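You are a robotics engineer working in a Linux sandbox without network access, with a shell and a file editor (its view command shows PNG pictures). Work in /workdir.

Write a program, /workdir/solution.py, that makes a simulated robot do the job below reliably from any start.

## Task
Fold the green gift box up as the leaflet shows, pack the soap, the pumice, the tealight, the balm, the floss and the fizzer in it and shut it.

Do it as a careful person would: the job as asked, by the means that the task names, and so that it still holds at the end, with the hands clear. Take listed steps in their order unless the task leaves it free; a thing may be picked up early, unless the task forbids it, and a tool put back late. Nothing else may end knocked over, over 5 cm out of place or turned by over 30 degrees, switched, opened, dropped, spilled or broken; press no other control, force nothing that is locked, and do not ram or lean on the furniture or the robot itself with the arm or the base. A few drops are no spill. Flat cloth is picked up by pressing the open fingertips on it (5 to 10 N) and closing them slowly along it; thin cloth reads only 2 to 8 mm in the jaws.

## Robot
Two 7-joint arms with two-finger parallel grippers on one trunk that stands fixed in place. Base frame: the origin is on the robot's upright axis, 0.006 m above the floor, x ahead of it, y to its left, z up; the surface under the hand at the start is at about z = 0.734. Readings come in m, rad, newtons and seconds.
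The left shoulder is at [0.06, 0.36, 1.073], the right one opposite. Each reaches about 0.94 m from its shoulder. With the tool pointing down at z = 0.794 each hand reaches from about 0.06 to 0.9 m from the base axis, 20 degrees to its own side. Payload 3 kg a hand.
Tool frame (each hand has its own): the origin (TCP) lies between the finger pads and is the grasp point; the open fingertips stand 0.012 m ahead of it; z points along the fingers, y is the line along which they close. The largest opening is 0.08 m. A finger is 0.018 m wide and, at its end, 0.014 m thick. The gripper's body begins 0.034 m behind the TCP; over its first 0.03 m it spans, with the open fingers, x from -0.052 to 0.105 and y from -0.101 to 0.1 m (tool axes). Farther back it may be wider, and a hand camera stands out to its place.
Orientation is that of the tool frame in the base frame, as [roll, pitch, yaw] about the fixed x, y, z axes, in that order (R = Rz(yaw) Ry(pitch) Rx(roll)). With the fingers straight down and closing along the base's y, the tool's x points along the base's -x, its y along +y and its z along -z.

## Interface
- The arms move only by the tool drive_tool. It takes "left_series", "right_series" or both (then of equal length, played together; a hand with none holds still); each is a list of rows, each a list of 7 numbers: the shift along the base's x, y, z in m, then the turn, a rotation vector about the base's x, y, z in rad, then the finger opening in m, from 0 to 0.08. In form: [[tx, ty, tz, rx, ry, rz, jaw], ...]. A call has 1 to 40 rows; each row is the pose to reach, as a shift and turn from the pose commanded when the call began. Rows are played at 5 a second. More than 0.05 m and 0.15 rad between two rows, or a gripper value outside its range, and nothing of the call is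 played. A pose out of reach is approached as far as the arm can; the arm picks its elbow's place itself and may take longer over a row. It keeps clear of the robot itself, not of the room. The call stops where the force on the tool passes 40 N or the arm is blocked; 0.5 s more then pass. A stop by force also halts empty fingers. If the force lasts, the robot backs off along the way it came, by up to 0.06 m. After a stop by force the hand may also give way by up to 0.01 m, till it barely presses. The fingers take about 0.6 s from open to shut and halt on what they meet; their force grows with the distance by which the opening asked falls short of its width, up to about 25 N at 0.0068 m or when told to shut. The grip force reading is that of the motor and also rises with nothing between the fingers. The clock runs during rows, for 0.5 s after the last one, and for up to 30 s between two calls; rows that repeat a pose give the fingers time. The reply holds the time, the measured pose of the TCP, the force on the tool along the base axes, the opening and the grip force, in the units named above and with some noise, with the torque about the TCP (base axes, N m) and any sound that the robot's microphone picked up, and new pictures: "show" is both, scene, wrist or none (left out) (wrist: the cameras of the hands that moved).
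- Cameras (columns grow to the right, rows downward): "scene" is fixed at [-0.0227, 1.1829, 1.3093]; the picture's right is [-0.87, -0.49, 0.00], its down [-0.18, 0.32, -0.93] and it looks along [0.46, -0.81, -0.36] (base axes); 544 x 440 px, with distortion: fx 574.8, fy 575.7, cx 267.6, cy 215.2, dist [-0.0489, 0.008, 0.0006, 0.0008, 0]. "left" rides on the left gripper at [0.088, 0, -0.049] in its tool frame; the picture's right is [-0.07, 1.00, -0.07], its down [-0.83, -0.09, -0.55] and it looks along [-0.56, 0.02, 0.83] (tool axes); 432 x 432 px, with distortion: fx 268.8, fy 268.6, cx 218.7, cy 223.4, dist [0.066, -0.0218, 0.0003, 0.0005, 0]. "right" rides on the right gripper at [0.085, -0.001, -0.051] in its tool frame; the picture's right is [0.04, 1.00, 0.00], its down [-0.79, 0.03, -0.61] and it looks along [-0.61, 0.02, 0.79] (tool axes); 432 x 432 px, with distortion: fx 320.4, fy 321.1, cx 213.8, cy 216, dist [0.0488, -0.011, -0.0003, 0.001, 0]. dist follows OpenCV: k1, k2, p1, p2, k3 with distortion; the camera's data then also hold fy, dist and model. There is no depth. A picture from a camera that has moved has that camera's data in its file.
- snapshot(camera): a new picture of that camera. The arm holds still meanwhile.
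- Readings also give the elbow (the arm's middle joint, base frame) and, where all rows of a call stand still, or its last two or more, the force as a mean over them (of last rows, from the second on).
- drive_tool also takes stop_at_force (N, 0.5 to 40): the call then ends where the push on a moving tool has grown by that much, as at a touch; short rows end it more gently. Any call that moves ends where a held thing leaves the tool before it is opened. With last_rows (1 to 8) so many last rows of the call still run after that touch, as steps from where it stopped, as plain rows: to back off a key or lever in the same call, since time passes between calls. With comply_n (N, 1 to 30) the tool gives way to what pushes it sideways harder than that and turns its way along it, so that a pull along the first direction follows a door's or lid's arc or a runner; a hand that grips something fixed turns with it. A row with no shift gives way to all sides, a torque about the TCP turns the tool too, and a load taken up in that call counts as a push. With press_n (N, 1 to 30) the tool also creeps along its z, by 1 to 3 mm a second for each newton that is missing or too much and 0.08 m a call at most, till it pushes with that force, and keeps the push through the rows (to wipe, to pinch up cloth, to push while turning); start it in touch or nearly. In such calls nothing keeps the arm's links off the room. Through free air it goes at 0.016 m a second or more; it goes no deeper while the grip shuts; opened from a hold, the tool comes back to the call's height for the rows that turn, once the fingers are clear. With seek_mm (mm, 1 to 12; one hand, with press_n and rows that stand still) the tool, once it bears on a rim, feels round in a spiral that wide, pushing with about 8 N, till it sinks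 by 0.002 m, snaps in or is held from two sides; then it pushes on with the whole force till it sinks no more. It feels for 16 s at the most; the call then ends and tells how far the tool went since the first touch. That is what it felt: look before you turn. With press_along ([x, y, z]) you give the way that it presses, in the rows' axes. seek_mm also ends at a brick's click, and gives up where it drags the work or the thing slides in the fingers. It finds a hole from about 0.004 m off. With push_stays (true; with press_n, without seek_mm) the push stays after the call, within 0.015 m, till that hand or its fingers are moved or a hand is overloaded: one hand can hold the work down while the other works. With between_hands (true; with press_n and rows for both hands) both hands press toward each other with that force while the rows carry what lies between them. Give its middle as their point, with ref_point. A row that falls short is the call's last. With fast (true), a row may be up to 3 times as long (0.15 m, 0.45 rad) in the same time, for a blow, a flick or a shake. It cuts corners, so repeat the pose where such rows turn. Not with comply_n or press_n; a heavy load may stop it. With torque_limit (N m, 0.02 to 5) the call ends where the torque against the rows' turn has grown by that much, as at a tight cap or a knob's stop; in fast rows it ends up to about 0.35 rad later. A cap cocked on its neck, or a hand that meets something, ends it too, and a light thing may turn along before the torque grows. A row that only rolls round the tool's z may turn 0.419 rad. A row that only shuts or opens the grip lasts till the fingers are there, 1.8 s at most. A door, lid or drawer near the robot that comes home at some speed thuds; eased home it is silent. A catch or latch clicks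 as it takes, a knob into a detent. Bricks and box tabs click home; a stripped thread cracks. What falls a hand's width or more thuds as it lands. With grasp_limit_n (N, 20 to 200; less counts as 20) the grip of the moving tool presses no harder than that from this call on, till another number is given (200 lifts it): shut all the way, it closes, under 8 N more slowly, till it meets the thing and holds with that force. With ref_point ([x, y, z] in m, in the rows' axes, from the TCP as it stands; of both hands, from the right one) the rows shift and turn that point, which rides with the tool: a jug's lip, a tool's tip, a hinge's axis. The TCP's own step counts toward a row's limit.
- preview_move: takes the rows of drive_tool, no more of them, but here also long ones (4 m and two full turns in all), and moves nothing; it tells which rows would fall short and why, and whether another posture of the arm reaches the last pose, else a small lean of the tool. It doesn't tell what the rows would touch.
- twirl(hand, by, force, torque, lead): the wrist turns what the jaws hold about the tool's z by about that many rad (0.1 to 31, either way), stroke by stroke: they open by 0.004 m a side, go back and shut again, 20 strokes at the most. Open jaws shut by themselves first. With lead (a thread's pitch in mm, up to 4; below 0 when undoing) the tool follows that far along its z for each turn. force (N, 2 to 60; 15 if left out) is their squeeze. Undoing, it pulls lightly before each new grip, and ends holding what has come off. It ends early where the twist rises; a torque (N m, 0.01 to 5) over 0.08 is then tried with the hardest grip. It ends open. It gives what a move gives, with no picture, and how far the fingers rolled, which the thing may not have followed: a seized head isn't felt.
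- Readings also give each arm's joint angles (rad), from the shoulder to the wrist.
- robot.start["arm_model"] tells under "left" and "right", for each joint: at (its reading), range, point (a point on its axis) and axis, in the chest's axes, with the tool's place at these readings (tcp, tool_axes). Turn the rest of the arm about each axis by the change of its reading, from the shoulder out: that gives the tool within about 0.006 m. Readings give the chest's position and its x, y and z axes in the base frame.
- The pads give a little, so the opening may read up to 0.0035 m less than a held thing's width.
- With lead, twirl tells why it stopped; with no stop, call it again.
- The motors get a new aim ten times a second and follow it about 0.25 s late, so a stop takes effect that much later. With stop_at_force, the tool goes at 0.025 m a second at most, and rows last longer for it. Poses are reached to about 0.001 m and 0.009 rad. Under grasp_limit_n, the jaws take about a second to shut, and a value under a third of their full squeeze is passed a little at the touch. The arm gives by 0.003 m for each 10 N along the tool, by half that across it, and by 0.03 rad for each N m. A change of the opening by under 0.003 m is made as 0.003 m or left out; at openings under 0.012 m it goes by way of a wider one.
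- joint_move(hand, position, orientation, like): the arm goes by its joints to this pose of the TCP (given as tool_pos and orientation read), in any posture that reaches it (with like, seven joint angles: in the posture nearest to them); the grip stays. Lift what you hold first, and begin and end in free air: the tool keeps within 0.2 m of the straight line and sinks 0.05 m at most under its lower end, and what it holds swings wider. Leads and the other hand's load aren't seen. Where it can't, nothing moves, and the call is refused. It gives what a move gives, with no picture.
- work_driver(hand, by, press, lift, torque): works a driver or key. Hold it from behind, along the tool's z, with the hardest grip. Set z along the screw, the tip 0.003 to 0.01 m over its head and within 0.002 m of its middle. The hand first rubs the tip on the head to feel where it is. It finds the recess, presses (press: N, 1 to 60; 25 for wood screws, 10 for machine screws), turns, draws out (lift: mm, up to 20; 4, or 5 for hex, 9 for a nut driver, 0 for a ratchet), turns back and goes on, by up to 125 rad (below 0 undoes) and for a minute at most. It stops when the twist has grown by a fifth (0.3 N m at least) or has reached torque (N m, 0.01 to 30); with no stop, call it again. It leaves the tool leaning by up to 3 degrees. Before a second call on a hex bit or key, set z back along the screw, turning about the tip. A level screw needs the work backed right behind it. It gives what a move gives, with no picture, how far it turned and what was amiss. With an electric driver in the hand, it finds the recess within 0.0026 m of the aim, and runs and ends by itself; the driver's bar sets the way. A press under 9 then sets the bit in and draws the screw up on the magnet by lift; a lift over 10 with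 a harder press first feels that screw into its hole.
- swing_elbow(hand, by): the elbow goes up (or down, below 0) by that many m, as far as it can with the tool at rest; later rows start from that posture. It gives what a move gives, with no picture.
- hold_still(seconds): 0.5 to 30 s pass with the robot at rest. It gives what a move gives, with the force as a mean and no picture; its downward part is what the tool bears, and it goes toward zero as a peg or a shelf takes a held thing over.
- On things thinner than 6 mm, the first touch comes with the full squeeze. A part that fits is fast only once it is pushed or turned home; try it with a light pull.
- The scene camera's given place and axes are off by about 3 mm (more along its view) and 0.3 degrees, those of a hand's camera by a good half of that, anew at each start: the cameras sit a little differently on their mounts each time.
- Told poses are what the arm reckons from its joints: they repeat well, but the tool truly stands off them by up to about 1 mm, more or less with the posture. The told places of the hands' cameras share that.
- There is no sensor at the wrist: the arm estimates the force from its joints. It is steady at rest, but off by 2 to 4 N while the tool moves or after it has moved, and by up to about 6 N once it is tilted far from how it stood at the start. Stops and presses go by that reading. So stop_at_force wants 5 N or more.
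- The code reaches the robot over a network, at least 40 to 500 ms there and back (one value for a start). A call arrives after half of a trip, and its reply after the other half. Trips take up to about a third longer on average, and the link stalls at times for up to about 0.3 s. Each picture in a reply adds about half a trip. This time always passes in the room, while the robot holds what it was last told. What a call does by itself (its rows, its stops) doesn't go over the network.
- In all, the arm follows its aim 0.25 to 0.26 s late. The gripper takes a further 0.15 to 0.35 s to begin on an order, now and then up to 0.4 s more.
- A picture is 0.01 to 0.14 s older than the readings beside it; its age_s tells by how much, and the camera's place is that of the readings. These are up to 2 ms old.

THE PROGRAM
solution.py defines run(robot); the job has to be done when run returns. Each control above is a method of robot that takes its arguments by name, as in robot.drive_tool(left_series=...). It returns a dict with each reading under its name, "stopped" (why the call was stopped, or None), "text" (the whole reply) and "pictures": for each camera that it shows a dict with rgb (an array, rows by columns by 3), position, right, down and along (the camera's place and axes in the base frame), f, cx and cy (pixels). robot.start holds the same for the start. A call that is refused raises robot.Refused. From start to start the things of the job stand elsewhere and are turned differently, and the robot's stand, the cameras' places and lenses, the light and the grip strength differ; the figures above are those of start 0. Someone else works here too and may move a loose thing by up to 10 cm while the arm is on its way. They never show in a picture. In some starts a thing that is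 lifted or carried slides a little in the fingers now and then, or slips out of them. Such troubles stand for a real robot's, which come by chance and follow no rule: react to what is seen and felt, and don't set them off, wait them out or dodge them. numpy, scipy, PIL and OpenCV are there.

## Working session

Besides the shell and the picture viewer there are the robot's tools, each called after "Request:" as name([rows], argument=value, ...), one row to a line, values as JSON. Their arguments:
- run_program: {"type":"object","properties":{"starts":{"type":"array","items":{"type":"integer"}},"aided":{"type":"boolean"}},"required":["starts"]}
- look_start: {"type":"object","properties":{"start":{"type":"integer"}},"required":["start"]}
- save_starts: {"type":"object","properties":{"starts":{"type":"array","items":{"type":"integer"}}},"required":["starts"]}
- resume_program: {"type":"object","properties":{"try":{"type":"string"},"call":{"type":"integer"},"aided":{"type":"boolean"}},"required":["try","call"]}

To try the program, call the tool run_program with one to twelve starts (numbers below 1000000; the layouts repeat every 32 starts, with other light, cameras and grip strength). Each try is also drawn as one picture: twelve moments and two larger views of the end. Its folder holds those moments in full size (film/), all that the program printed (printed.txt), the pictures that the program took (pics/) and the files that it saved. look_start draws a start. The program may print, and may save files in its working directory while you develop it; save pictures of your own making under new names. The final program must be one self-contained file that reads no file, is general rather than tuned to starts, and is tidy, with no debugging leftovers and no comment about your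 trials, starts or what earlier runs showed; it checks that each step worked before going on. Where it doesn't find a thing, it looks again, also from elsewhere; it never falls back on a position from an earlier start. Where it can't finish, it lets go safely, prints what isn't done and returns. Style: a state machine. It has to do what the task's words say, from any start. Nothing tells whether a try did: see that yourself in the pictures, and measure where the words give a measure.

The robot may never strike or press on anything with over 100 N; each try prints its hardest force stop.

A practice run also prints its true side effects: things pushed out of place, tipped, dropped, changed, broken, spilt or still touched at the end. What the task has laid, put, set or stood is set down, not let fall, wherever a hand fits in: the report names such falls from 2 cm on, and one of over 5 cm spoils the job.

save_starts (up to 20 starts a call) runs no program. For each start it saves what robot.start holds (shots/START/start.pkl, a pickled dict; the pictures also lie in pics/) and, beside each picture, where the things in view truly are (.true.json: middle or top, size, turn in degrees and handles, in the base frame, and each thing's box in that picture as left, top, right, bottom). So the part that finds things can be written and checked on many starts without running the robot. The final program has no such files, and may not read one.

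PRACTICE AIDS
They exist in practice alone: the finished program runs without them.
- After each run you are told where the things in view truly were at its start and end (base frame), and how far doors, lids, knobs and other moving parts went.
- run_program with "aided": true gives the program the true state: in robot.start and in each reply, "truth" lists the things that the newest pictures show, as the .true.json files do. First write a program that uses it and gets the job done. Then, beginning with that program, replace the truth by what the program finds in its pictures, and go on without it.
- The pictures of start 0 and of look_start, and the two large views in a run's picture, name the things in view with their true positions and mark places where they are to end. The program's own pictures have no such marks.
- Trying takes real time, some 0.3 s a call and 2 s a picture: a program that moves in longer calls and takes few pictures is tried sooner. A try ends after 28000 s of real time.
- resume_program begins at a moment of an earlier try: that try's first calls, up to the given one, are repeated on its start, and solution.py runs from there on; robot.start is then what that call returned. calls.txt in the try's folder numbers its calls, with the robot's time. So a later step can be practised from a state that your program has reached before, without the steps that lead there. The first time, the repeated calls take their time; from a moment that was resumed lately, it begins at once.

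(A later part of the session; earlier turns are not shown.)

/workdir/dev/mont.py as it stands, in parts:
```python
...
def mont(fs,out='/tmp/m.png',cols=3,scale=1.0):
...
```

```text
truly, at the start (base frame, m): green gift box middle [0.608, 0.095, 0.742], turned -59.0 degrees; soap middle [0.517, 0.386, 0.75], turned -71.0 degrees; green gift box inside top [0.61, 0.096, 0.743], turned -59.0 degrees; pumice middle [0.558, 0.292, 0.75], turned 138.0 degrees; tealight middle [0.577, -0.171, 0.748], turned 74.0 degrees; balm middle [0.618, -0.132, 0.749], turned -117.0 degrees; floss middle [0.706, -0.306, 0.75], turned -155.0 degrees; fizzer middle [0.627, 0.386, 0.75], turned 149.0 degrees; green gift box left back ear middle [0.621, 0.232, 0.742], turned to 0.0 degrees (shut 90.0, open 0.0); green gift box left lid wing middle [0.695, 0.267, 0.742], turned to 0.0 degrees (shut 90.0, open 0.0); green gift box right front ear middle [0.594, -0.043, 0.742], turned to 0.0 degrees (shut 90.0, open 0.0); green gift box left side middle [0.55, 0.189, 0.742], turned to 0.0 degrees (shut 90.0, open 0.0); green gift box right side middle [0.666, 0.001, 0.742], turned to 0.0 degrees (shut 90.0, open 0.0); green gift box left front ear middle [0.479, 0.145, 0.742], turned to 0.0 degrees (shut 90.0, open 0.0); green gift box back wall middle [0.679, 0.138, 0.742], turned to -0.0 degrees (shut 90.0, open 0.0); green gift box lid middle [0.746, 0.179, 0.742], turned to -0.0 degrees (shut 90.0, open 0.0)
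truly, at the end (base frame, m): green gift box inside top [0.579, -0.004, 0.743], turned -87.0 degrees; green gift box right lid wing middle [0.586, -0.092, 0.767], turned to 87.2 degrees (shut 90.0, open 0.0); green gift box left lid wing middle [0.578, 0.083, 0.767], turned to 87.2 degrees (shut 90.0, open 0.0); green gift box right side middle [0.582, -0.096, 0.761], turned to 90.3 degrees (shut 90.0, open 0.0); green gift box left side middle [0.573, 0.087, 0.761], turned to 90.5 degrees (shut 90.0, open 0.0); green gift box lid middle [0.585, -0.004, 0.781], turned to 92.6 degrees (shut 90.0, open 0.0); green gift box back wall middle [0.643, -0.001, 0.761], turned to 86.5 degrees (shut 90.0, open 0.0); green gift box wall top middle [0.517, -0.007, 0.78], turned to 91.4 degrees (shut 90.0, open 0.0); green gift box lid flap middle [0.525, -0.007, 0.767], turned to 86.3 degrees (shut 90.0, open 0.0); green gift box inner wall middle [0.52, -0.007, 0.761], turned to 87.6 degrees (shut 90.0, open 0.0); green gift box front wall middle [0.513, -0.007, 0.761], turned to 89.2 degrees (shut 90.0, open 0.0); leaflet middle [1.021, 0.09, 0.873], turned -81.0 degrees
truly, parts that move: green gift box left back ear turns from 90 (shut) to 0 (open) degrees: 0 at the start, -66.9 to 156.2 on the way, 89.3 at the end; green gift box left lid wing turns from 90 (shut) to 0 (open) degrees: 0 at the start, 0 to 103.5 on the way, 87.2 at the end; green gift box right front ear turns from 90 (shut) to 0 (open) degrees: 0 at the start, -53.3 to 161.9 on the way, 89.5 at the end; green gift box left side turns from 90 (shut) to 0 (open) degrees: 0 at the start, 0 to 156.8 on the way, 90.5 at the end; green gift box right side turns from 90 (shut) to 0 (open) degrees: 0 at the start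, 0 to 152.6 on the way, 90.3 at the end; green gift box left front ear turns from 90 (shut) to 0 (open) degrees: 0 at the start, -66.9 to 155.9 on the way, 89.5 at the end; green gift box back wall turns from 90 (shut) to 0 (open) degrees: -0 at the start, -0 to 90.7 on the way, 86.5 at the end; green gift box lid turns from 90 (shut) to 0 (open) degrees: -0 at the start, -0.4 to 92.6 on the way, 92.6 at the end
The box is folded, packed and shut.

start 2013: the program ran to its end; ended at 996 s after 446 calls; force stops 0; side effects: none; picture: runs/096_start2013/film.png
truly, at the start (base frame, m): green gift box middle [0.605, -0.091, 0.738], turned 114.0 degrees; soap middle [0.612, 0.267, 0.746], turned 111.0 degrees; green gift box inside top [0.603, -0.091, 0.739], turned 114.0 degrees; pumice middle [0.531, -0.42, 0.746], turned -69.0 degrees; tealight middle [0.518, 0.198, 0.744], turned 171.0 degrees; balm middle [0.683, -0.262, 0.745], turned 56.0 degrees; floss middle [0.505, 0.394, 0.745], turned 152.0 degrees; fizzer middle [0.54, -0.267, 0.746], turned -155.0 degrees; green gift box left lid wing middle [0.496, -0.249, 0.738], turned to 0.0 degrees (shut 90.0, open 0.0); green gift box left back ear middle [0.574, -0.225, 0.738], turned to 0.0 degrees (shut 90.0, open 0.0); green gift box lid middle [0.457, -0.155, 0.738], turned to 0.0 degrees (shut 90.0, open 0.0); green gift box right front ear middle [0.638, 0.044, 0.738], turned to 0.0 degrees (shut 90.0, open 0.0); green gift box lid flap middle [0.39, -0.185, 0.738], turned to 0.0 degrees (shut 90.0, open 0.0); green gift box left side middle [0.649, -0.192, 0.738], turned to 0.0 degrees (shut 90.0, open 0.0); green gift box back wall middle [0.529, -0.124, 0.738], turned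 to -0.0 degrees (shut 90.0, open 0.0); green gift box right side middle [0.56, 0.011, 0.738], turned to 0.0 degrees (shut 90.0, open 0.0)
truly, at the end (base frame, m): green gift box middle [0.478, -0.01, 0.738], turned -96.0 degrees; green gift box inside top [0.48, -0.01, 0.739], turned -96.0 degrees; green gift box right lid wing middle [0.473, -0.098, 0.763], turned to 87.6 degrees (shut 90.0, open 0.0); green gift box left lid wing middle [0.492, 0.076, 0.763], turned to 87.5 degrees (shut 90.0, open 0.0); green gift box right side middle [0.468, -0.101, 0.757], turned to 91.7 degrees (shut 90.0, open 0.0); green gift box left side middle [0.487, 0.08, 0.757], turned to 91.5 degrees (shut 90.0, open 0.0); green gift box lid middle [0.485, -0.011, 0.776], turned to 92.7 degrees (shut 90.0, open 0.0); green gift box back wall middle [0.543, -0.017, 0.757], turned to 86.5 degrees (shut 90.0, open 0.0); green gift box wall top middle [0.417, -0.004, 0.776], turned to 93.2 degrees (shut 90.0, open 0.0); green gift box lid flap middle [0.425, -0.005, 0.762], turned to 86.1 degrees (shut 90.0, open 0.0); green gift box inner wall middle [0.421, -0.004, 0.757], turned to 85.9 degrees (shut 90.0, open 0.0); green gift box front wall middle [0.414, -0.004, 0.757], turned to 89.2 degrees (shut 90.0, open 0.0); leaflet middle [0.956, -0.003, 0.869], turned -92.0 degrees
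truly, parts that move: green gift box left lid wing turns from 90 (shut) to 0 (open) degrees: 0 at the start, -0.2 to 103.3 on the way, 87.5 at the end; green gift box left back ear turns from 90 (shut) to 0 (open) degrees: 0 at the start, -60.5 to 154.4 on the way, 89.3 at the end; green gift box lid turns from 90 (shut) to 0 (open) degrees: 0 at the start, -0.8 to 92.7 on the way, 92.7 at the end; green gift box right front ear turns from 90 (shut) to 0 (open) degrees: 0 at the start, -69.5 to 156.6 on the way, 89.5 at the end; green gift box lid flap turns from 90 (shut) to 0 (open) degrees: 0 at the start, -16.5 to 107.4 on the way, 86.1 at the end; green gift box left side turns from 90 (shut) to 0 (open) degrees: 0 at the start, -0.1 to 154.8 on the way, 91.5 at the end; green gift box back wall turns from 90 (shut) to 0 (open) degrees: -0 at the start, -0.1 to 90.7 on the way, 86.5 at the end; green gift box right side turns from 90 (shut) to 0 (open) degrees: 0 at the start, -0.1 to 157.6 on the way, 91.7 at the end
pack: the tealight is no longer under the hand
The box is folded, packed and shut.

start 2016: the program ran to its end; ended at 813 s after 384 calls; force stops 0; side effects: none; picture: runs/096_start2016/film.png
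truly, at the start (base frame, m): green gift box middle [0.605, 0.095, 0.735], turned -109.0 degrees; soap middle [0.555, -0.177, 0.743], turned 102.0 degrees; green gift box inside top [0.607, 0.094, 0.736], turned -109.0 degrees; pumice middle [0.74, -0.125, 0.743], turned -120.0 degrees; tealight middle [0.703, 0.296, 0.741], turned -69.0 degrees; balm middle [0.511, 0.454, 0.742], turned -104.0 degrees; floss middle [0.556, 0.314, 0.742], turned -124.0 degrees; fizzer middle [0.517, -0.046, 0.743], turned -58.0 degrees; green gift box left front ear middle [0.561, 0.226, 0.735], turned to 0.0 degrees (shut 90.0, open 0.0); green gift box left side middle [0.641, 0.2, 0.735], turned to 0.0 degrees (shut 90.0, open 0.0); green gift box right side middle [0.57, -0.01, 0.735], turned to 0.0 degrees (shut 90.0, open 0.0); green gift box right back ear middle [0.648, -0.036, 0.735], turned to 0.0 degrees (shut 90.0, open 0.0); green gift box inner wall middle [0.485, 0.136, 0.735], turned to 0.0 degrees (shut 90.0, open 0.0); green gift box wall top middle [0.505, 0.128, 0.735], turned to -0.0 degrees (shut 90.0, open 0.0); green gift box right front ear middle [0.49, 0.017, 0.735], turned to 0.0 degrees (shut 90.0, open 0.0); green gift box front wall middle [0.527, 0.121, 0.735], turned to -0.0 degrees (shut 90.0, open 0.0)
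truly, at the end (base frame, m): green gift box middle [0.562, 0.004, 0.735], turned -85.0 degrees; green gift box inside top [0.563, 0.005, 0.736], turned -85.0 degrees; green gift box right lid wing middle [0.574, -0.083, 0.76], turned to 87.3 degrees (shut 90.0, open 0.0); green gift box left lid wing middle [0.558, 0.092, 0.76], turned to 87.3 degrees (shut 90.0, open 0.0); green gift box right side middle [0.57, -0.086, 0.754], turned to 90.8 degrees (shut 90.0, open 0.0); green gift box left side middle [0.553, 0.095, 0.754], turned to 90.8 degrees (shut 90.0, open 0.0); green gift box lid middle [0.569, 0.005, 0.774], turned to 92.5 degrees (shut 90.0, open 0.0); green gift box back wall middle [0.627, 0.01, 0.754], turned to 86.5 degrees (shut 90.0, open 0.0); green gift box wall top middle [0.501, -0.001, 0.773], turned to 92.5 degrees (shut 90.0, open 0.0); green gift box lid flap middle [0.509, 0.0, 0.76], turned to 86.4 degrees (shut 90.0, open 0.0); green gift box inner wall middle [0.505, -0.001, 0.754], turned to 86.5 degrees (shut 90.0, open 0.0); green gift box front wall middle [0.498, -0.002, 0.754], turned to 89.2 degrees (shut 90.0, open 0.0)
truly, parts that move: green gift box left front ear turns from 90 (shut) to 0 (open) degrees: 0 at the start, -64.7 to 156.6 on the way, 89.5 at the end; green gift box left side turns from 90 (shut) to 0 (open) degrees: 0 at the start, 0 to 156.1 on the way, 90.8 at the end; green gift box right side turns from 90 (shut) to 0 (open) degrees: 0 at the start, 0 to 155.8 on the way, 90.8 at the end; green gift box right back ear turns from 90 (shut) to 0 (open) degrees: 0 at the start, -63.8 to 155.3 on the way, 89.3 at the end; green gift box inner wall turns from 90 (shut) to 0 (open) degrees: 0 at the start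, 0 to 108.7 on the way, 86.5 at the end; green gift box wall top turns from 90 (shut) to 0 (open) degrees: -0 at the start, -0 to 98.3 on the way, 92.5 at the end; green gift box right front ear turns from 90 (shut) to 0 (open) degrees: 0 at the start, -63.9 to 158.9 on the way, 89.5 at the end; green gift box front wall turns from 90 (shut) to 0 (open) degrees: -0 at the start, -0 to 91.6 on the way, 89.2 at the end
The box is folded, packed and shut.

start 2019: the program ran to its end; ended at 926 s after 436 calls; force stops 1, the hardest at 40 N; side effects: none; picture: runs/096_start2019/film.png
truly, at the start (base frame, m): green gift box middle [0.565, -0.283, 0.735], turned -59.0 degrees; soap middle [0.558, 0.15, 0.743], turned -38.0 degrees; green gift box inside top [0.566, -0.282, 0.736], turned -59.0 degrees; pumice middle [0.612, -0.499, 0.743], turned 141.0 degrees; tealight middle [0.808, 0.041, 0.741], turned -122.0 degrees; balm middle [0.662, -0.003, 0.743], turned -149.0 degrees; floss middle [0.465, -0.456, 0.741], turned -175.0 degrees; fizzer middle [0.534, -0.483, 0.743], turned 73.0 degrees; green gift box inner wall middle [0.456, -0.35, 0.735], turned to 0.0 degrees (shut 90.0, open 0.0); green gift box wall top middle [0.475, -0.338, 0.735], turned to -0.0 degrees (shut 90.0, open 0.0); green gift box front wall middle [0.494, -0.327, 0.735], turned to -0.0 degrees (shut 90.0, open 0.0); green gift box right front ear middle [0.551, -0.421, 0.735], turned to 0.0 degrees (shut 90.0, open 0.0); green gift box left front ear middle [0.436, -0.233, 0.735], turned to 0.0 degrees (shut 90.0, open 0.0); green gift box right side middle [0.623, -0.377, 0.735], turned to 0.0 degrees (shut 90.0, open 0.0); green gift box left side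 middle [0.507, -0.189, 0.735], turned to 0.0 degrees (shut 90.0, open 0.0); green gift box back wall middle [0.636, -0.24, 0.735], turned to -0.0 degrees (shut 90.0, open 0.0)
truly, at the end (base frame, m): green gift box middle [0.55, -0.002, 0.735], turned -95.0 degrees; green gift box inside top [0.551, -0.003, 0.736], turned -95.0 degrees; green gift box left lid wing middle [0.562, 0.084, 0.76], turned to 87.5 degrees (shut 90.0, open 0.0); green gift box right lid wing middle [0.547, -0.09, 0.76], turned to 87.4 degrees (shut 90.0, open 0.0); green gift box left side middle [0.557, 0.088, 0.754], turned to 91.2 degrees (shut 90.0, open 0.0); green gift box right side middle [0.542, -0.093, 0.754], turned to 91.1 degrees (shut 90.0, open 0.0); green gift box lid middle [0.557, -0.003, 0.774], turned to 92.6 degrees (shut 90.0, open 0.0); green gift box back wall middle [0.615, -0.008, 0.754], turned to 86.5 degrees (shut 90.0, open 0.0); green gift box wall top middle [0.489, 0.003, 0.773], turned to 92.1 degrees (shut 90.0, open 0.0); green gift box lid flap middle [0.497, 0.002, 0.76], turned to 86.2 degrees (shut 90.0, open 0.0); green gift box inner wall middle [0.493, 0.002, 0.754], turned to 87.0 degrees (shut 90.0, open 0.0); green gift box front wall middle [0.485, 0.003, 0.754], turned to 89.2 degrees (shut 90.0, open 0.0); leaflet middle [1.0, -0.251, 0.866], turned -97.0 degrees
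truly, parts that move: green gift box inner wall turns from 90 (shut) to 0 (open) degrees: 0 at the start, 0 to 110 on the way, 87 at the end; green gift box wall top turns from 90 (shut) to 0 (open) degrees: -0 at the start, -0 to 98.5 on the way, 92.1 at the end; green gift box front wall turns from 90 (shut) to 0 (open) degrees: -0 at the start, -0 to 91.7 on the way, 89.2 at the end; green gift box right front ear turns from 90 (shut) to 0 (open) degrees: 0 at the start, -62.9 to 163.5 on the way, 89.5 at the end; green gift box left front ear turns from 90 (shut) to 0 (open) degrees: 0 at the start, -70.1 to 161 on the way, 89.5 at the end; green gift box right side turns from 90 (shut) to 0 (open) degrees: 0 at the start, 0 to 155.5 on the way, 91.1 at the end; green gift box left side turns from 90 (shut) to 0 (open) degrees: 0 at the start, 0 to 157.7 on the way, 91.2 at the end; green gift box back wall turns from 90 (shut) to 0 (open) degrees: -0 at the start, -0.1 to 90.7 on the way, 86.5 at the end
fold_front: stopped in row 3 (left hand): the force on the tool passed its limit at 40 N (the readings are from after the stop); the commanded pose is now the measured one
The box is folded, packed and shut.

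start 2022: the program ran to its end; ended at 1002 s after 484 calls; force stops 0; side effects: none; picture: runs/096_start2022/film.png
truly, at the start (base frame, m): green gift box middle [0.556, -0.05, 0.75], turned 69.0 degrees; soap middle [0.508, 0.332, 0.758], turned 56.0 degrees; green gift box inside top [0.554, -0.05, 0.751], turned 69.0 degrees; pumice middle [0.685, 0.22, 0.759], turned 95.0 degrees; tealight middle [0.501, 0.243, 0.756], turned 118.0 degrees; balm middle [0.604, -0.329, 0.758], turned 93.0 degrees; floss middle [0.742, -0.22, 0.757], turned -47.0 degrees; fizzer middle [0.432, -0.297, 0.758], turned -59.0 degrees; green gift box left front ear middle [0.595, -0.183, 0.75], turned to 0.0 degrees (shut 90.0, open 0.0); green gift box left side middle [0.517, -0.154, 0.75], turned to 0.0 degrees (shut 90.0, open 0.0); green gift box inner wall middle [0.675, -0.095, 0.75], turned to -0.0 degrees (shut 90.0, open 0.0); green gift box wall top middle [0.655, -0.088, 0.75], turned to -0.0 degrees (shut 90.0, open 0.0); green gift box front wall middle [0.634, -0.08, 0.75], turned to -0.0 degrees (shut 90.0, open 0.0); green gift box right back ear middle [0.518, 0.082, 0.75], turned to 0.0 degrees (shut 90.0, open 0.0); green gift box right lid wing middle [0.439, 0.102, 0.75], turned to 0.0 degrees (shut 90.0, open 0.0); green gift box right side middle [0.595, 0.053, 0.75], turned to 0.0 degrees (shut 90.0, open 0.0)
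truly, at the end (base frame, m): green gift box middle [0.492, 0.008, 0.75], turned -89.0 degrees; green gift box inside top [0.494, 0.008, 0.751], turned -89.0 degrees; green gift box left lid wing middle [0.495, 0.095, 0.775], turned to 87.6 degrees (shut 90.0, open 0.0); green gift box right lid wing middle [0.498, -0.08, 0.775], turned to 87.5 degrees (shut 90.0, open 0.0); green gift box right side middle [0.494, -0.083, 0.769], turned to 91.5 degrees (shut 90.0, open 0.0); green gift box left side middle [0.491, 0.099, 0.769], turned to 91.6 degrees (shut 90.0, open 0.0); green gift box lid middle [0.499, 0.008, 0.789], turned to 92.8 degrees (shut 90.0, open 0.0); green gift box back wall middle [0.557, 0.009, 0.769], turned to 86.5 degrees (shut 90.0, open 0.0); green gift box wall top middle [0.431, 0.007, 0.788], turned to 95.0 degrees (shut 90.0, open 0.0); green gift box lid flap middle [0.439, 0.007, 0.775], turned to 86.1 degrees (shut 90.0, open 0.0); green gift box inner wall middle [0.435, 0.007, 0.769], turned to 83.9 degrees (shut 90.0, open 0.0); green gift box front wall middle [0.428, 0.007, 0.769], turned to 89.2 degrees (shut 90.0, open 0.0); leaflet middle [0.938, 0.073, 0.881], turned -70.0 degrees
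truly, parts that move: green gift box left front ear turns from 90 (shut) to 0 (open) degrees: 0 at the start, -63.6 to 162.9 on the way, 89.5 at the end; green gift box left side turns from 90 (shut) to 0 (open) degrees: 0 at the start, -0.1 to 155.7 on the way, 91.6 at the end; green gift box inner wall turns from 90 (shut) to 0 (open) degrees: -0 at the start, -0 to 109.4 on the way, 83.9 at the end; green gift box wall top turns from 90 (shut) to 0 (open) degrees: -0 at the start, -0 to 98.5 on the way, 95 at the end; green gift box front wall turns from 90 (shut) to 0 (open) degrees: -0 at the start, -0.1 to 91.6 on the way, 89.2 at the end; green gift box right back ear turns from 90 (shut) to 0 (open) degrees: 0 at the start, -68.2 to 153.3 on the way, 89.3 at the end; green gift box right lid wing turns from 90 (shut) to 0 (open) degrees: 0 at the start, 0 to 103.4 on the way, 87.5 at the end; green gift box right side turns from 90 (shut) to 0 (open) degrees: 0 at the start, 0 to 157.2 on the way, 91.5 at the end
pack: stopped in row 15 (left hand): the held thing left the tool; the commanded pose is now the measured one
pack: the pumice is not in the grip as it should be
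pack: something is under the thing
The box is folded, packed and shut.

start 2025: the program ran to its end; ended at 928 s after 436 calls; force stops 0; side effects: none; picture: runs/096_start2025/film.png
truly, at the start (base frame, m): green gift box middle [0.47, 0.117, 0.742], turned -108.0 degrees; soap middle [0.462, -0.1, 0.749], turned 174.0 degrees; green gift box inside top [0.471, 0.117, 0.743], turned -108.0 degrees; pumice middle [0.601, -0.198, 0.749], turned 30.0 degrees; tealight middle [0.518, 0.338, 0.748], turned 2.0 degrees; balm middle [0.369, 0.404, 0.749], turned 98.0 degrees; floss middle [0.595, 0.321, 0.748], turned 88.0 degrees; fizzer middle [0.614, -0.107, 0.75], turned -132.0 degrees; green gift box left front ear middle [0.424, 0.248, 0.742], turned to 0.0 degrees (shut 90.0, open 0.0); green gift box left side middle [0.504, 0.223, 0.742], turned to 0.0 degrees (shut 90.0, open 0.0); green gift box front wall middle [0.39, 0.143, 0.742], turned to -0.0 degrees (shut 90.0, open 0.0); green gift box wall top middle [0.369, 0.15, 0.742], turned to -0.0 degrees (shut 90.0, open 0.0); green gift box inner wall middle [0.348, 0.156, 0.742], turned to -0.0 degrees (shut 90.0, open 0.0); green gift box left back ear middle [0.582, 0.197, 0.742], turned to 0.0 degrees (shut 90.0, open 0.0); green gift box right lid wing middle [0.595, -0.029, 0.742], turned to 0.0 degrees (shut 90.0, open 0.0); green gift box right back ear middle [0.514, -0.013, 0.742], turned to 0.0 degrees (shut 90.0, open 0.0)
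truly, at the end (base frame, m): green gift box middle [0.441, 0.011, 0.742], turned -87.0 degrees; green gift box inside top [0.443, 0.012, 0.743], turned -87.0 degrees; green gift box left lid wing middle [0.441, 0.099, 0.767], turned to 87.6 degrees (shut 90.0, open 0.0); green gift box right lid wing middle [0.451, -0.076, 0.767], turned to 87.5 degrees (shut 90.0, open 0.0); green gift box left side middle [0.436, 0.102, 0.761], turned to 91.7 degrees (shut 90.0, open 0.0); green gift box right side middle [0.446, -0.079, 0.761], turned to 91.5 degrees (shut 90.0, open 0.0); green gift box lid middle [0.449, 0.012, 0.78], turned to 92.7 degrees (shut 90.0, open 0.0); green gift box back wall middle [0.506, 0.015, 0.761], turned to 86.5 degrees (shut 90.0, open 0.0); green gift box wall top middle [0.38, 0.008, 0.78], turned to 91.2 degrees (shut 90.0, open 0.0); green gift box lid flap middle [0.389, 0.009, 0.767], turned to 85.8 degrees (shut 90.0, open 0.0); green gift box inner wall middle [0.384, 0.008, 0.761], turned to 88.2 degrees (shut 90.0, open 0.0); green gift box front wall middle [0.377, 0.008, 0.761], turned to 89.2 degrees (shut 90.0, open 0.0); leaflet middle [0.901, 0.145, 0.873], turned -80.0 degrees
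truly, parts that move: green gift box left front ear turns from 90 (shut) to 0 (open) degrees: 0 at the start, -65.4 to 159.7 on the way, 89.5 at the end; green gift box left side turns from 90 (shut) to 0 (open) degrees: 0 at the start, 0 to 156.3 on the way, 91.7 at the end; green gift box front wall turns from 90 (shut) to 0 (open) degrees: -0 at the start, -0.1 to 91.5 on the way, 89.2 at the end; green gift box wall top turns from 90 (shut) to 0 (open) degrees: -0 at the start, -0 to 98.7 on the way, 91.2 at the end; green gift box inner wall turns from 90 (shut) to 0 (open) degrees: -0 at the start, -0 to 109.9 on the way, 88.2 at the end; green gift box left back ear turns from 90 (shut) to 0 (open) degrees: 0 at the start, -65.3 to 155.1 on the way, 89.3 at the end; green gift box right lid wing turns from 90 (shut) to 0 (open) degrees: 0 at the start, 0 to 103.7 on the way, 87.5 at the end; green gift box right back ear turns from 90 (shut) to 0 (open) degrees: 0 at the start, -64.5 to 155.9 on the way, 89.3 at the end
raise_sides: the pumice is no longer under the hand
The box is folded, packed and shut.

start 2028: the program ran to its end; ended at 1118 s after 466 calls; force stops 0; side effects: none; picture: runs/096_start2028/film.png
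truly, at the start (base frame, m): green gift box middle [0.564, 0.056, 0.732], turned -104.0 degrees; soap middle [0.499, 0.283, 0.74], turned 65.0 degrees; green gift box inside top [0.566, 0.055, 0.734], turned -104.0 degrees; pumice middle [0.52, -0.213, 0.74], turned -32.0 degrees; tealight middle [0.475, -0.163, 0.739], turned -155.0 degrees; balm middle [0.394, -0.063, 0.739], turned 64.0 degrees; floss middle [0.607, 0.25, 0.739], turned -40.0 degrees; fizzer middle [0.529, 0.406, 0.74], turned 105.0 degrees; green gift box left front ear middle [0.509, 0.183, 0.732], turned to 0.0 degrees (shut 90.0, open 0.0); green gift box right back ear middle [0.618, -0.071, 0.732], turned to 0.0 degrees (shut 90.0, open 0.0); green gift box right lid wing middle [0.699, -0.082, 0.732], turned to 0.0 degrees (shut 90.0, open 0.0); green gift box right side middle [0.537, -0.052, 0.732], turned to 0.0 degrees (shut 90.0, open 0.0); green gift box left side middle [0.591, 0.163, 0.732], turned to 0.0 degrees (shut 90.0, open 0.0); green gift box inner wall middle [0.44, 0.087, 0.732], turned to 0.0 degrees (shut 90.0, open 0.0); green gift box wall top middle [0.462, 0.081, 0.732], turned to -0.0 degrees (shut 90.0, open 0.0); green gift box front wall middle [0.483, 0.076, 0.732], turned to -0.0 degrees (shut 90.0, open 0.0)
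truly, at the end (base frame, m): green gift box middle [0.457, 0.013, 0.732], turned -86.0 degrees; green gift box inside top [0.459, 0.013, 0.734], turned -86.0 degrees; green gift box left lid wing middle [0.455, 0.1, 0.756], turned to 87.5 degrees (shut 90.0, open 0.0); green gift box right lid wing middle [0.468, -0.075, 0.756], turned to 87.5 degrees (shut 90.0, open 0.0); green gift box left side middle [0.45, 0.103, 0.751], turned to 91.6 degrees (shut 90.0, open 0.0); green gift box right side middle [0.463, -0.078, 0.751], turned to 91.5 degrees (shut 90.0, open 0.0); green gift box lid middle [0.464, 0.013, 0.77], turned to 93.3 degrees (shut 90.0, open 0.0); green gift box back wall middle [0.522, 0.017, 0.751], turned to 86.6 degrees (shut 90.0, open 0.0); green gift box wall top middle [0.396, 0.008, 0.77], turned to 92.4 degrees (shut 90.0, open 0.0); green gift box lid flap middle [0.404, 0.009, 0.756], turned to 85.8 degrees (shut 90.0, open 0.0); green gift box inner wall middle [0.4, 0.008, 0.751], turned to 86.6 degrees (shut 90.0, open 0.0); green gift box front wall middle [0.393, 0.008, 0.751], turned to 89.2 degrees (shut 90.0, open 0.0)
truly, parts that move: green gift box left front ear turns from 90 (shut) to 0 (open) degrees: 0 at the start, -61.6 to 160.9 on the way, 89.5 at the end; green gift box right back ear turns from 90 (shut) to 0 (open) degrees: 0 at the start, -65.1 to 154.5 on the way, 89.3 at the end; green gift box right lid wing turns from 90 (shut) to 0 (open) degrees: 0 at the start, -0.1 to 103.3 on the way, 87.5 at the end; green gift box right side turns from 90 (shut) to 0 (open) degrees: 0 at the start, 0 to 156.2 on the way, 91.5 at the end; green gift box left side turns from 90 (shut) to 0 (open) degrees: 0 at the start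, 0 to 155.1 on the way, 91.6 at the end; green gift box inner wall turns from 90 (shut) to 0 (open) degrees: 0 at the start, 0 to 109.8 on the way, 86.6 at the end; green gift box wall top turns from 90 (shut) to 0 (open) degrees: -0 at the start, -0 to 98.7 on the way, 92.4 at the end; green gift box front wall turns from 90 (shut) to 0 (open) degrees: -0 at the start, -0.1 to 91.6 on the way, 89.2 at the end
raise_sides: the balm is no longer under the hand
The box is folded, packed and shut.

start 2031: the program ran to its end; ended at 880 s after 420 calls; force stops 0; side effects: none; picture: runs/096_start2031/film.png
truly, at the start (base frame, m): green gift box middle [0.484, -0.066, 0.735], turned -77.0 degrees; soap middle [0.469, -0.408, 0.743], turned -76.0 degrees; green gift box inside top [0.486, -0.066, 0.737], turned -77.0 degrees; pumice middle [0.609, 0.369, 0.743], turned -143.0 degrees; tealight middle [0.402, 0.122, 0.741], turned -146.0 degrees; balm middle [0.445, 0.201, 0.742], turned -64.0 degrees; floss middle [0.54, -0.289, 0.743], turned 108.0 degrees; fizzer middle [0.587, 0.159, 0.743], turned 88.0 degrees; green gift box right back ear middle [0.59, -0.154, 0.735], turned to 0.0 degrees (shut 90.0, open 0.0); green gift box right side middle [0.51, -0.174, 0.735], turned to 0.0 degrees (shut 90.0, open 0.0); green gift box left lid wing middle [0.62, 0.07, 0.735], turned to 0.0 degrees (shut 90.0, open 0.0); green gift box right lid wing middle [0.667, -0.126, 0.735], turned to 0.0 degrees (shut 90.0, open 0.0); green gift box right front ear middle [0.428, -0.193, 0.735], turned to 0.0 degrees (shut 90.0, open 0.0); green gift box left back ear middle [0.539, 0.06, 0.735], turned to 0.0 degrees (shut 90.0, open 0.0); green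 gift box back wall middle [0.565, -0.047, 0.735], turned to -0.0 degrees (shut 90.0, open 0.0); green gift box lid middle [0.641, -0.028, 0.735], turned to -0.0 degrees (shut 90.0, open 0.0)
truly, at the end (base frame, m): green gift box inside top [0.467, -0.011, 0.737], turned -93.0 degrees; green gift box right lid wing middle [0.465, -0.098, 0.76], turned to 87.6 degrees (shut 90.0, open 0.0); green gift box left lid wing middle [0.474, 0.077, 0.76], turned to 87.5 degrees (shut 90.0, open 0.0); green gift box right side middle [0.46, -0.101, 0.754], turned to 91.7 degrees (shut 90.0, open 0.0); green gift box left side middle [0.47, 0.08, 0.754], turned to 91.5 degrees (shut 90.0, open 0.0); green gift box lid middle [0.472, -0.011, 0.774], turned to 92.8 degrees (shut 90.0, open 0.0); green gift box back wall middle [0.53, -0.014, 0.754], turned to 86.6 degrees (shut 90.0, open 0.0); green gift box wall top middle [0.404, -0.007, 0.773], turned to 94.9 degrees (shut 90.0, open 0.0); green gift box lid flap middle [0.412, -0.008, 0.76], turned to 86.1 degrees (shut 90.0, open 0.0); green gift box inner wall middle [0.408, -0.007, 0.754], turned to 84.0 degrees (shut 90.0, open 0.0); green gift box front wall middle [0.401, -0.007, 0.754], turned to 89.3 degrees (shut 90.0, open 0.0)
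truly, parts that move: green gift box right back ear turns from 90 (shut) to 0 (open) degrees: 0 at the start, -66.3 to 162.4 on the way, 89.3 at the end; green gift box right side turns from 90 (shut) to 0 (open) degrees: 0 at the start, 0 to 156.6 on the way, 91.7 at the end; green gift box left lid wing turns from 90 (shut) to 0 (open) degrees: 0 at the start, 0 to 103.9 on the way, 87.5 at the end; green gift box right lid wing turns from 90 (shut) to 0 (open) degrees: 0 at the start, 0 to 106.9 on the way, 87.6 at the end; green gift box right front ear turns from 90 (shut) to 0 (open) degrees: 0 at the start, -66.4 to 164.3 on the way, 89.5 at the end; green gift box left back ear turns from 90 (shut) to 0 (open) degrees: 0 at the start, -68.2 to 159.7 on the way, 89.3 at the end; green gift box back wall turns from 90 (shut) to 0 (open) degrees: -0 at the start, -0.1 to 90.7 on the way, 86.6 at the end; green gift box lid turns from 90 (shut) to 0 (open) degrees: -0 at the start, -0.3 to 92.8 on the way, 92.8 at the end
The box is folded, packed and shut.

start 2034: the program ran to its end; ended at 981 s after 449 calls; force stops 0; side effects: none; picture: runs/096_start2034/film.png
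truly, at the start (base frame, m): green gift box middle [0.494, 0.023, 0.732], turned -120.0 degrees; soap middle [0.722, -0.252, 0.74], turned 49.0 degrees; green gift box inside top [0.496, 0.022, 0.733], turned -120.0 degrees; pumice middle [0.559, -0.266, 0.74], turned -148.0 degrees; tealight middle [0.726, 0.241, 0.738], turned 28.0 degrees; balm middle [0.44, -0.244, 0.739], turned -57.0 degrees; floss middle [0.564, 0.167, 0.739], turned -88.0 degrees; fizzer middle [0.505, 0.252, 0.739], turned -119.0 degrees; green gift box left front ear middle [0.475, 0.161, 0.732], turned to 0.0 degrees (shut 90.0, open 0.0); green gift box left side middle [0.549, 0.119, 0.732], turned to 0.0 degrees (shut 90.0, open 0.0); green gift box front wall middle [0.422, 0.064, 0.732], turned to -0.0 degrees (shut 90.0, open 0.0); green gift box left back ear middle [0.62, 0.078, 0.732], turned to 0.0 degrees (shut 90.0, open 0.0); green gift box wall top middle [0.402, 0.075, 0.732], turned to -0.0 degrees (shut 90.0, open 0.0); green gift box inner wall middle [0.383, 0.086, 0.732], turned to -0.0 degrees (shut 90.0, open 0.0); green gift box right lid wing middle [0.587, -0.146, 0.732], turned to 0.0 degrees (shut 90.0, open 0.0); green gift box right back ear middle [0.512, -0.114, 0.732], turned to 0.0 degrees (shut 90.0, open 0.0)
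truly, at the end (base frame, m): green gift box middle [0.484, 0.004, 0.732], turned -90.0 degrees; green gift box inside top [0.486, 0.004, 0.733], turned -90.0 degrees; green gift box right lid wing middle [0.489, -0.083, 0.757], turned to 87.5 degrees (shut 90.0, open 0.0); green gift box left lid wing middle [0.489, 0.092, 0.757], turned to 87.6 degrees (shut 90.0, open 0.0); green gift box right side middle [0.484, -0.087, 0.751], turned to 91.5 degrees (shut 90.0, open 0.0); green gift box left side middle [0.484, 0.095, 0.751], turned to 91.6 degrees (shut 90.0, open 0.0); green gift box lid middle [0.492, 0.004, 0.771], turned to 92.6 degrees (shut 90.0, open 0.0); green gift box back wall middle [0.55, 0.004, 0.751], turned to 86.5 degrees (shut 90.0, open 0.0); green gift box wall top middle [0.423, 0.004, 0.77], turned to 94.2 degrees (shut 90.0, open 0.0); green gift box lid flap middle [0.432, 0.004, 0.757], turned to 86.2 degrees (shut 90.0, open 0.0); green gift box inner wall middle [0.427, 0.004, 0.751], turned to 84.7 degrees (shut 90.0, open 0.0); green gift box front wall middle [0.42, 0.004, 0.751], turned to 89.2 degrees (shut 90.0, open 0.0); leaflet middle [0.944, 0.008, 0.863], turned -72.0 degrees
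truly, parts that move: green gift box left front ear turns from 90 (shut) to 0 (open) degrees: 0 at the start, -64.6 to 163.9 on the way, 89.5 at the end; green gift box left side turns from 90 (shut) to 0 (open) degrees: 0 at the start, 0 to 156 on the way, 91.6 at the end; green gift box front wall turns from 90 (shut) to 0 (open) degrees: -0 at the start, -0.1 to 91.7 on the way, 89.2 at the end; green gift box left back ear turns from 90 (shut) to 0 (open) degrees: 0 at the start, -64.6 to 160.8 on the way, 89.3 at the end; green gift box wall top turns from 90 (shut) to 0 (open) degrees: -0 at the start, -0 to 98.4 on the way, 94.2 at the end; green gift box inner wall turns from 90 (shut) to 0 (open) degrees: -0 at the start, -0 to 108 on the way, 84.7 at the end; green gift box right lid wing turns from 90 (shut) to 0 (open) degrees: 0 at the start, -0.5 to 104 on the way, 87.5 at the end; green gift box right back ear turns from 90 (shut) to 0 (open) degrees: 0 at the start, -62.9 to 160.6 on the way, 89.3 at the end
pack: stopped in row 4 (right hand): the held thing left the tool; the commanded pose is now the measured one
pack: the balm is not in the grip as it should be
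The box is folded, packed and shut.
```

```bash
cd /workdir; md5sum solution.py; ls runs/096_start2001 runs/096_start2001/pics | tail -22; cat dev/mont.py; tail -32 runs/096_start2001/calls.txt | cut -c1-140
```

```text
19689222177138c37f9fe33c84c16566  solution.py
369_right.json
369_right.png
377_left.json
377_left.png
379_left.json
379_left.png
388_left.json
388_left.png
389_right.json
389_right.png
398_right.json
398_right.png
400_right.json
400_right.png
409_left.json
409_left.png
410_right.json
410_right.png
438_left.json
438_left.png
439_right.json
439_right.png
import sys,cv2,numpy as np
def mont(fs,out='/tmp/m.png',cols=3,scale=1.0):
    ims=[]
    for f in fs:
        im=cv2.imread(f) if isinstance(f,str) else f
        im=cv2.resize(im,None,fx=scale,fy=scale,interpolation=cv2.INTER_AREA if scale<1 else cv2.INTER_CUBIC)
        if isinstance(f,str): cv2.putText(im,f.split('/')[-1][:-4],(3,12),0,0.42,(0,255,255),1)
        ims.append(im)
    h=max(i.shape[0] for i in ims); w=max(i.shape[1] for i in ims)
    rows=(len(ims)+cols-1)//cols
    M=np.zeros((rows*h,cols*w,3),np.uint8)
    for k,i in enumerate(ims): M[k//cols*h:k//cols*h+i.shape[0],k%cols*w:k%cols*w+i.shape[1]]=i
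    cv2.imwrite(out,M)
if __name__=='__main__':
    mont(sys.argv[3:],cols=int(sys.argv[1]),scale=float(sys.argv[2]))
357 738.3 s drive_tool
358 739.7 s drive_tool
359 744.4 s drive_tool
360 744.5 s snapshot
361 744.7 s snapshot
362 746.9 s drive_tool
363 749.6 s joint_move
364 752.9 s joint_move
365 754.1 s drive_tool
366 758.2 s drive_tool
367 760.6 s drive_tool
368 767.9 s drive_tool
369 771.8 s drive_tool
370 773.5 s drive_tool
371 777.7 s drive_tool
372 779.1 s drive_tool
373 783.1 s drive_tool
374 785.5 s drive_tool
375 788.3 s drive_tool
376 791.3 s drive_tool
377 793.5 s drive_tool
378 795.3 s drive_tool
379 796.3 s drive_tool
380 798.5 s drive_tool
381 799.9 s drive_tool
382 803.5 s drive_tool
383 805.3 s drive_tool
384 808.7 s drive_tool
385 809.7 s joint_move
386 810.7 s joint_move
387 810.8 s snapshot
388 810.9 s snapshot
```

```bash
cd /workdir/dev; cat > packed.py <<'EOF'
import glob,sys,cv2
from mont import mont
ims=[]
for d in sorted(glob.glob(f'/workdir/runs/{sys.argv[1]}_*')):
    fs=sorted(glob.glob(d+'/pics/*_left.png')); im=cv2.imread(fs[int(sys.argv[2])])[20:340,56:376].copy()
    cv2.putText(im,d.split('start')[1],(3,16),0,0.55,(0,255,255),2); ims.append(im)
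mont(ims,cols=4,scale=1.15)
EOF
python packed.py 096 -2
```

```text
(no output)
```

View /tmp/m.png

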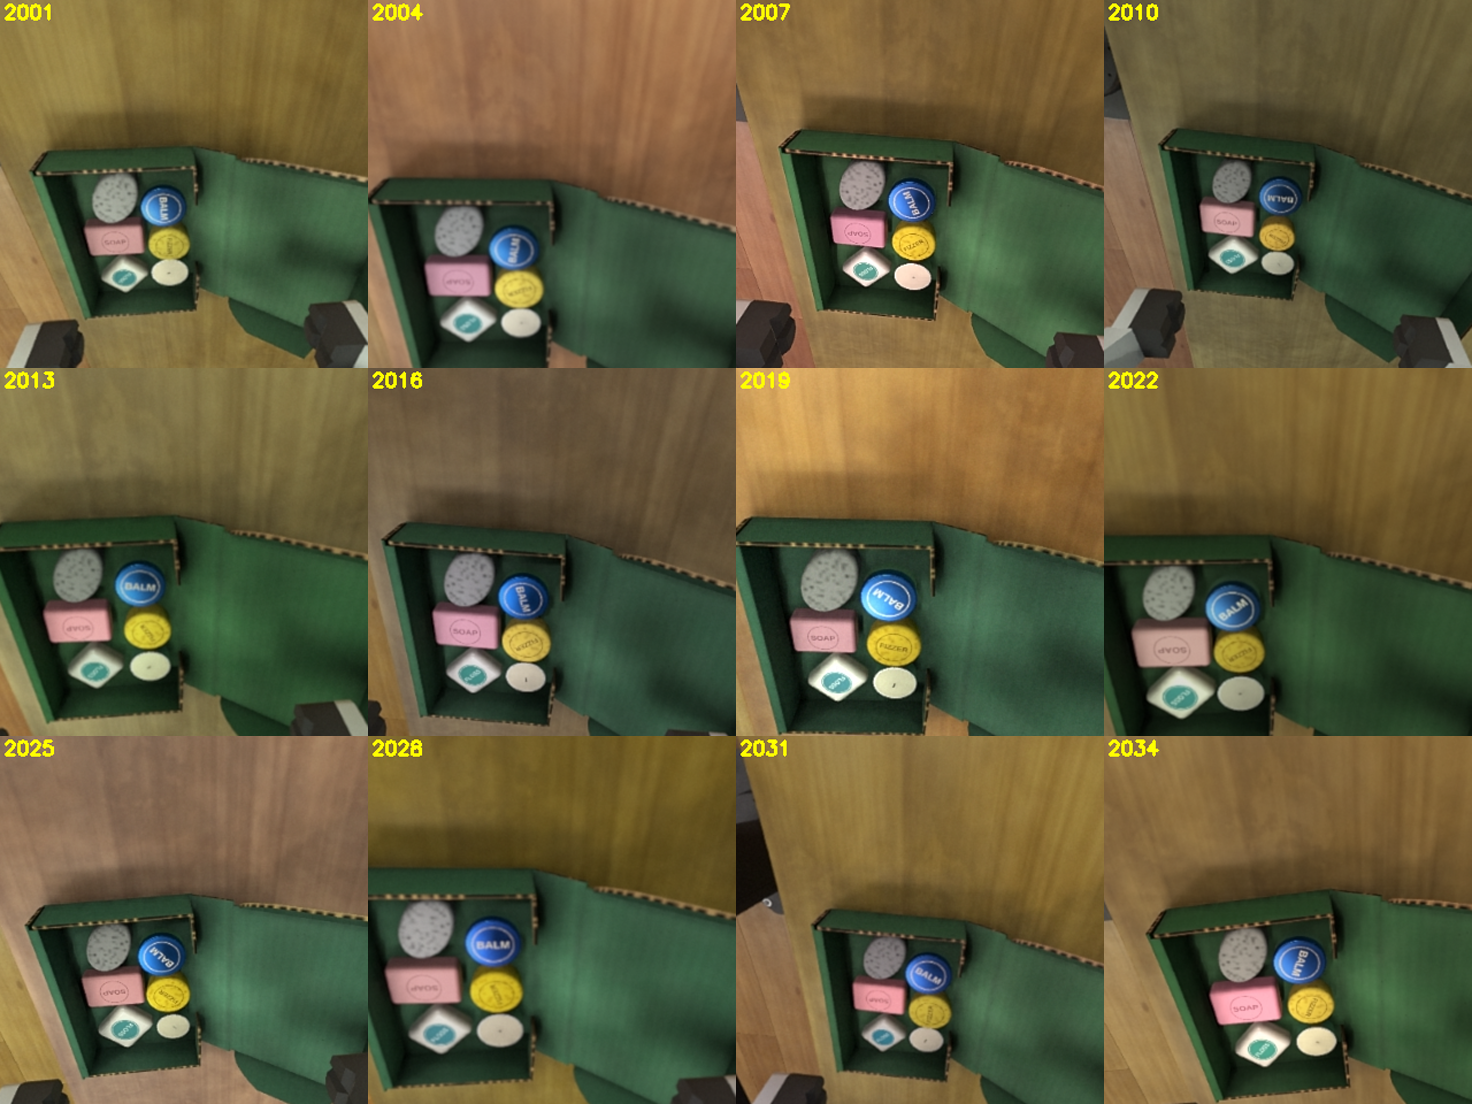

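```bash
cd /workdir/dev; python packed.py 096 -1; cd ..; grep -n -i -B8 -A12 "stop" runs/096_start2019/calls.txt | cut -c1-160 | head -60; ls runs/096_start2019/pics/*.png | sed 's/.*\///' | tr '\n' ' '; for s in 2022 2034 2019; do cat runs/096_start$s/printed.txt; done
```

```text
000_left.png 000_right.png 000_scene.png 003_left.png 004_right.png 007_left.png 008_right.png 010_left.png 011_right.png 014_left.png 015_right.png 017_left.png 018_right.png 020_left.png 021_right.png 033_left.png 034_right.png 038_left.png 039_right.png 044_left.png 045_right.png 048_left.png 049_right.png 056_right.png 058_right.png 069_left.png 072_left.png 083_right.png 085_right.png 096_left.png 098_left.png 109_left.png 110_right.png 129_left.png 130_right.png 142_left.png 143_right.png 156_left.png 157_right.png 159_left.png 160_right.png 171_left.png 172_right.png 186_left.png 187_right.png 201_left.png 202_right.png 213_left.png 214_right.png 235_left.png 236_right.png 238_left.png 239_right.png 250_left.png 251_right.png 261_left.png 262_right.png 283_left.png 284_right.png 286_left.png 287_right.png 306_left.png 307_right.png 324_left.png 325_right.png 338_left.png 339_right.png 341_left.png 342_right.png 348_left.png 350_left.png 359_left.png 360_right.png 368_right.png 371_right.png 379_left.png 380_right.png 389_left.png 391_left.png 399_left.png 400_right.png 409_right.png 411_right.png 419_left.png 420_right.png 429_right.png 431_right.png 439_left.png 440_right.png 449_right.png 451_right.png 460_left.png 461_right.png 488_left.png 489_right.png pack: stopped in row 15 (left hand): the held thing left the tool; the commanded pose is now the measured one
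pack: the pumice is not in the grip as it should be
pack: something is under the thing
The box is folded, packed and shut.
pack: stopped in row 4 (right hand): the held thing left the tool; the commanded pose is now the measured one
pack: the balm is not in the grip as it should be
The box is folded, packed and shut.
fold_front: stopped in row 3 (left hand): the force on the tool passed its limit at 40 N (the readings are from after the stop); the commanded pose is now the measured one
The box is folded, packed and shut.
```

View /tmp/m.png

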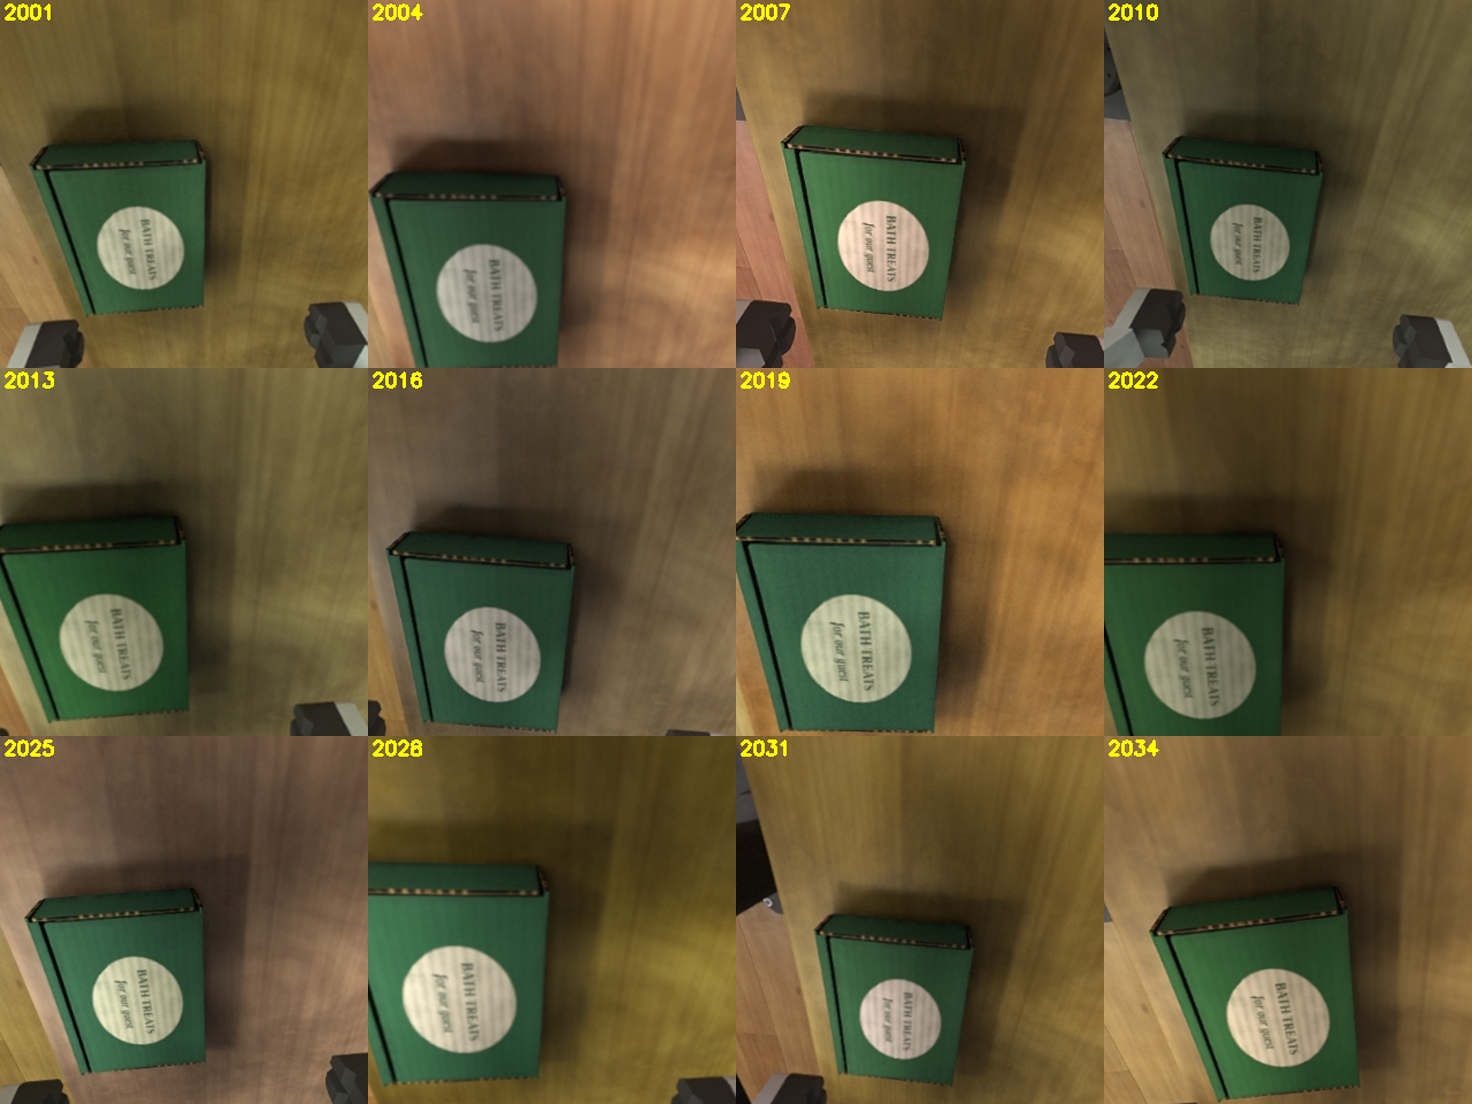

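```bash
cd /workdir; for s in 2022 2034; do ls runs/096_start$s/pics/*.png | sed 's/.*\///;s/.png//' | tail -48 | tr '\n' ' '; echo; done; python dev/mont.py 4 0.8 runs/096_start2019/pics/{213_left,235_left,236_right,261_left}.png; awk '$1>=186 && $1<=212' runs/096_start2019/calls.txt | tr '\n' ';'
```

```text
288_left 289_right 302_left 303_right 305_left 306_right 312_left 314_left 323_left 324_right 333_left 335_left 345_left 346_right 355_left 357_left 359_left 368_left 370_right 378_left 380_left 382_left 384_left 386_left 396_left 397_right 406_left 408_left 416_left 417_right 426_right 428_right 436_left 437_right 446_right 448_right 456_left 457_right 466_right 468_right 490_left 491_right 499_right 501_right 510_left 511_right 538_left 539_right 
292_right 302_left 303_right 312_right 314_right 324_left 325_right 334_right 336_right 338_right 347_left 348_right 356_left 358_left 367_left 368_right 377_right 379_right 388_left 389_right 398_right 401_left 402_right 404_left 405_right 407_left 408_right 410_left 411_right 413_left 414_right 416_left 417_right 419_right 421_right 424_right 432_left 433_right 442_left 444_left 453_left 454_right 463_left 465_left 474_left 475_right 502_left 503_right 
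186 391.2 s drive_tool;187 394.9 s drive_tool;188 397.5 s drive_tool;189 398.7 s drive_tool;190 400.4 s drive_tool;191 401.9 s drive_tool;192 403.7 s drive_tool;193 405.1 s drive_tool;194 408.9 s drive_tool;195 411.6 s drive_tool;196 413.4 s drive_tool;197 413.5 s snapshot;198 413.7 s snapshot;199 416.6 s drive_tool;200 416.7 s snapshot;201 416.9 s snapshot;202 418.6 s drive_tool;203 420.4 s drive_tool;204 422.1 s drive_tool;205 423.3 s drive_tool;206 425.1 s drive_tool;207 428.2 s drive_tool;208 429.6 s drive_tool;209 431.2 s drive_tool;210 432.7 s drive_tool;211 432.8 s snapshot;212 433.0 s snapshot;
```

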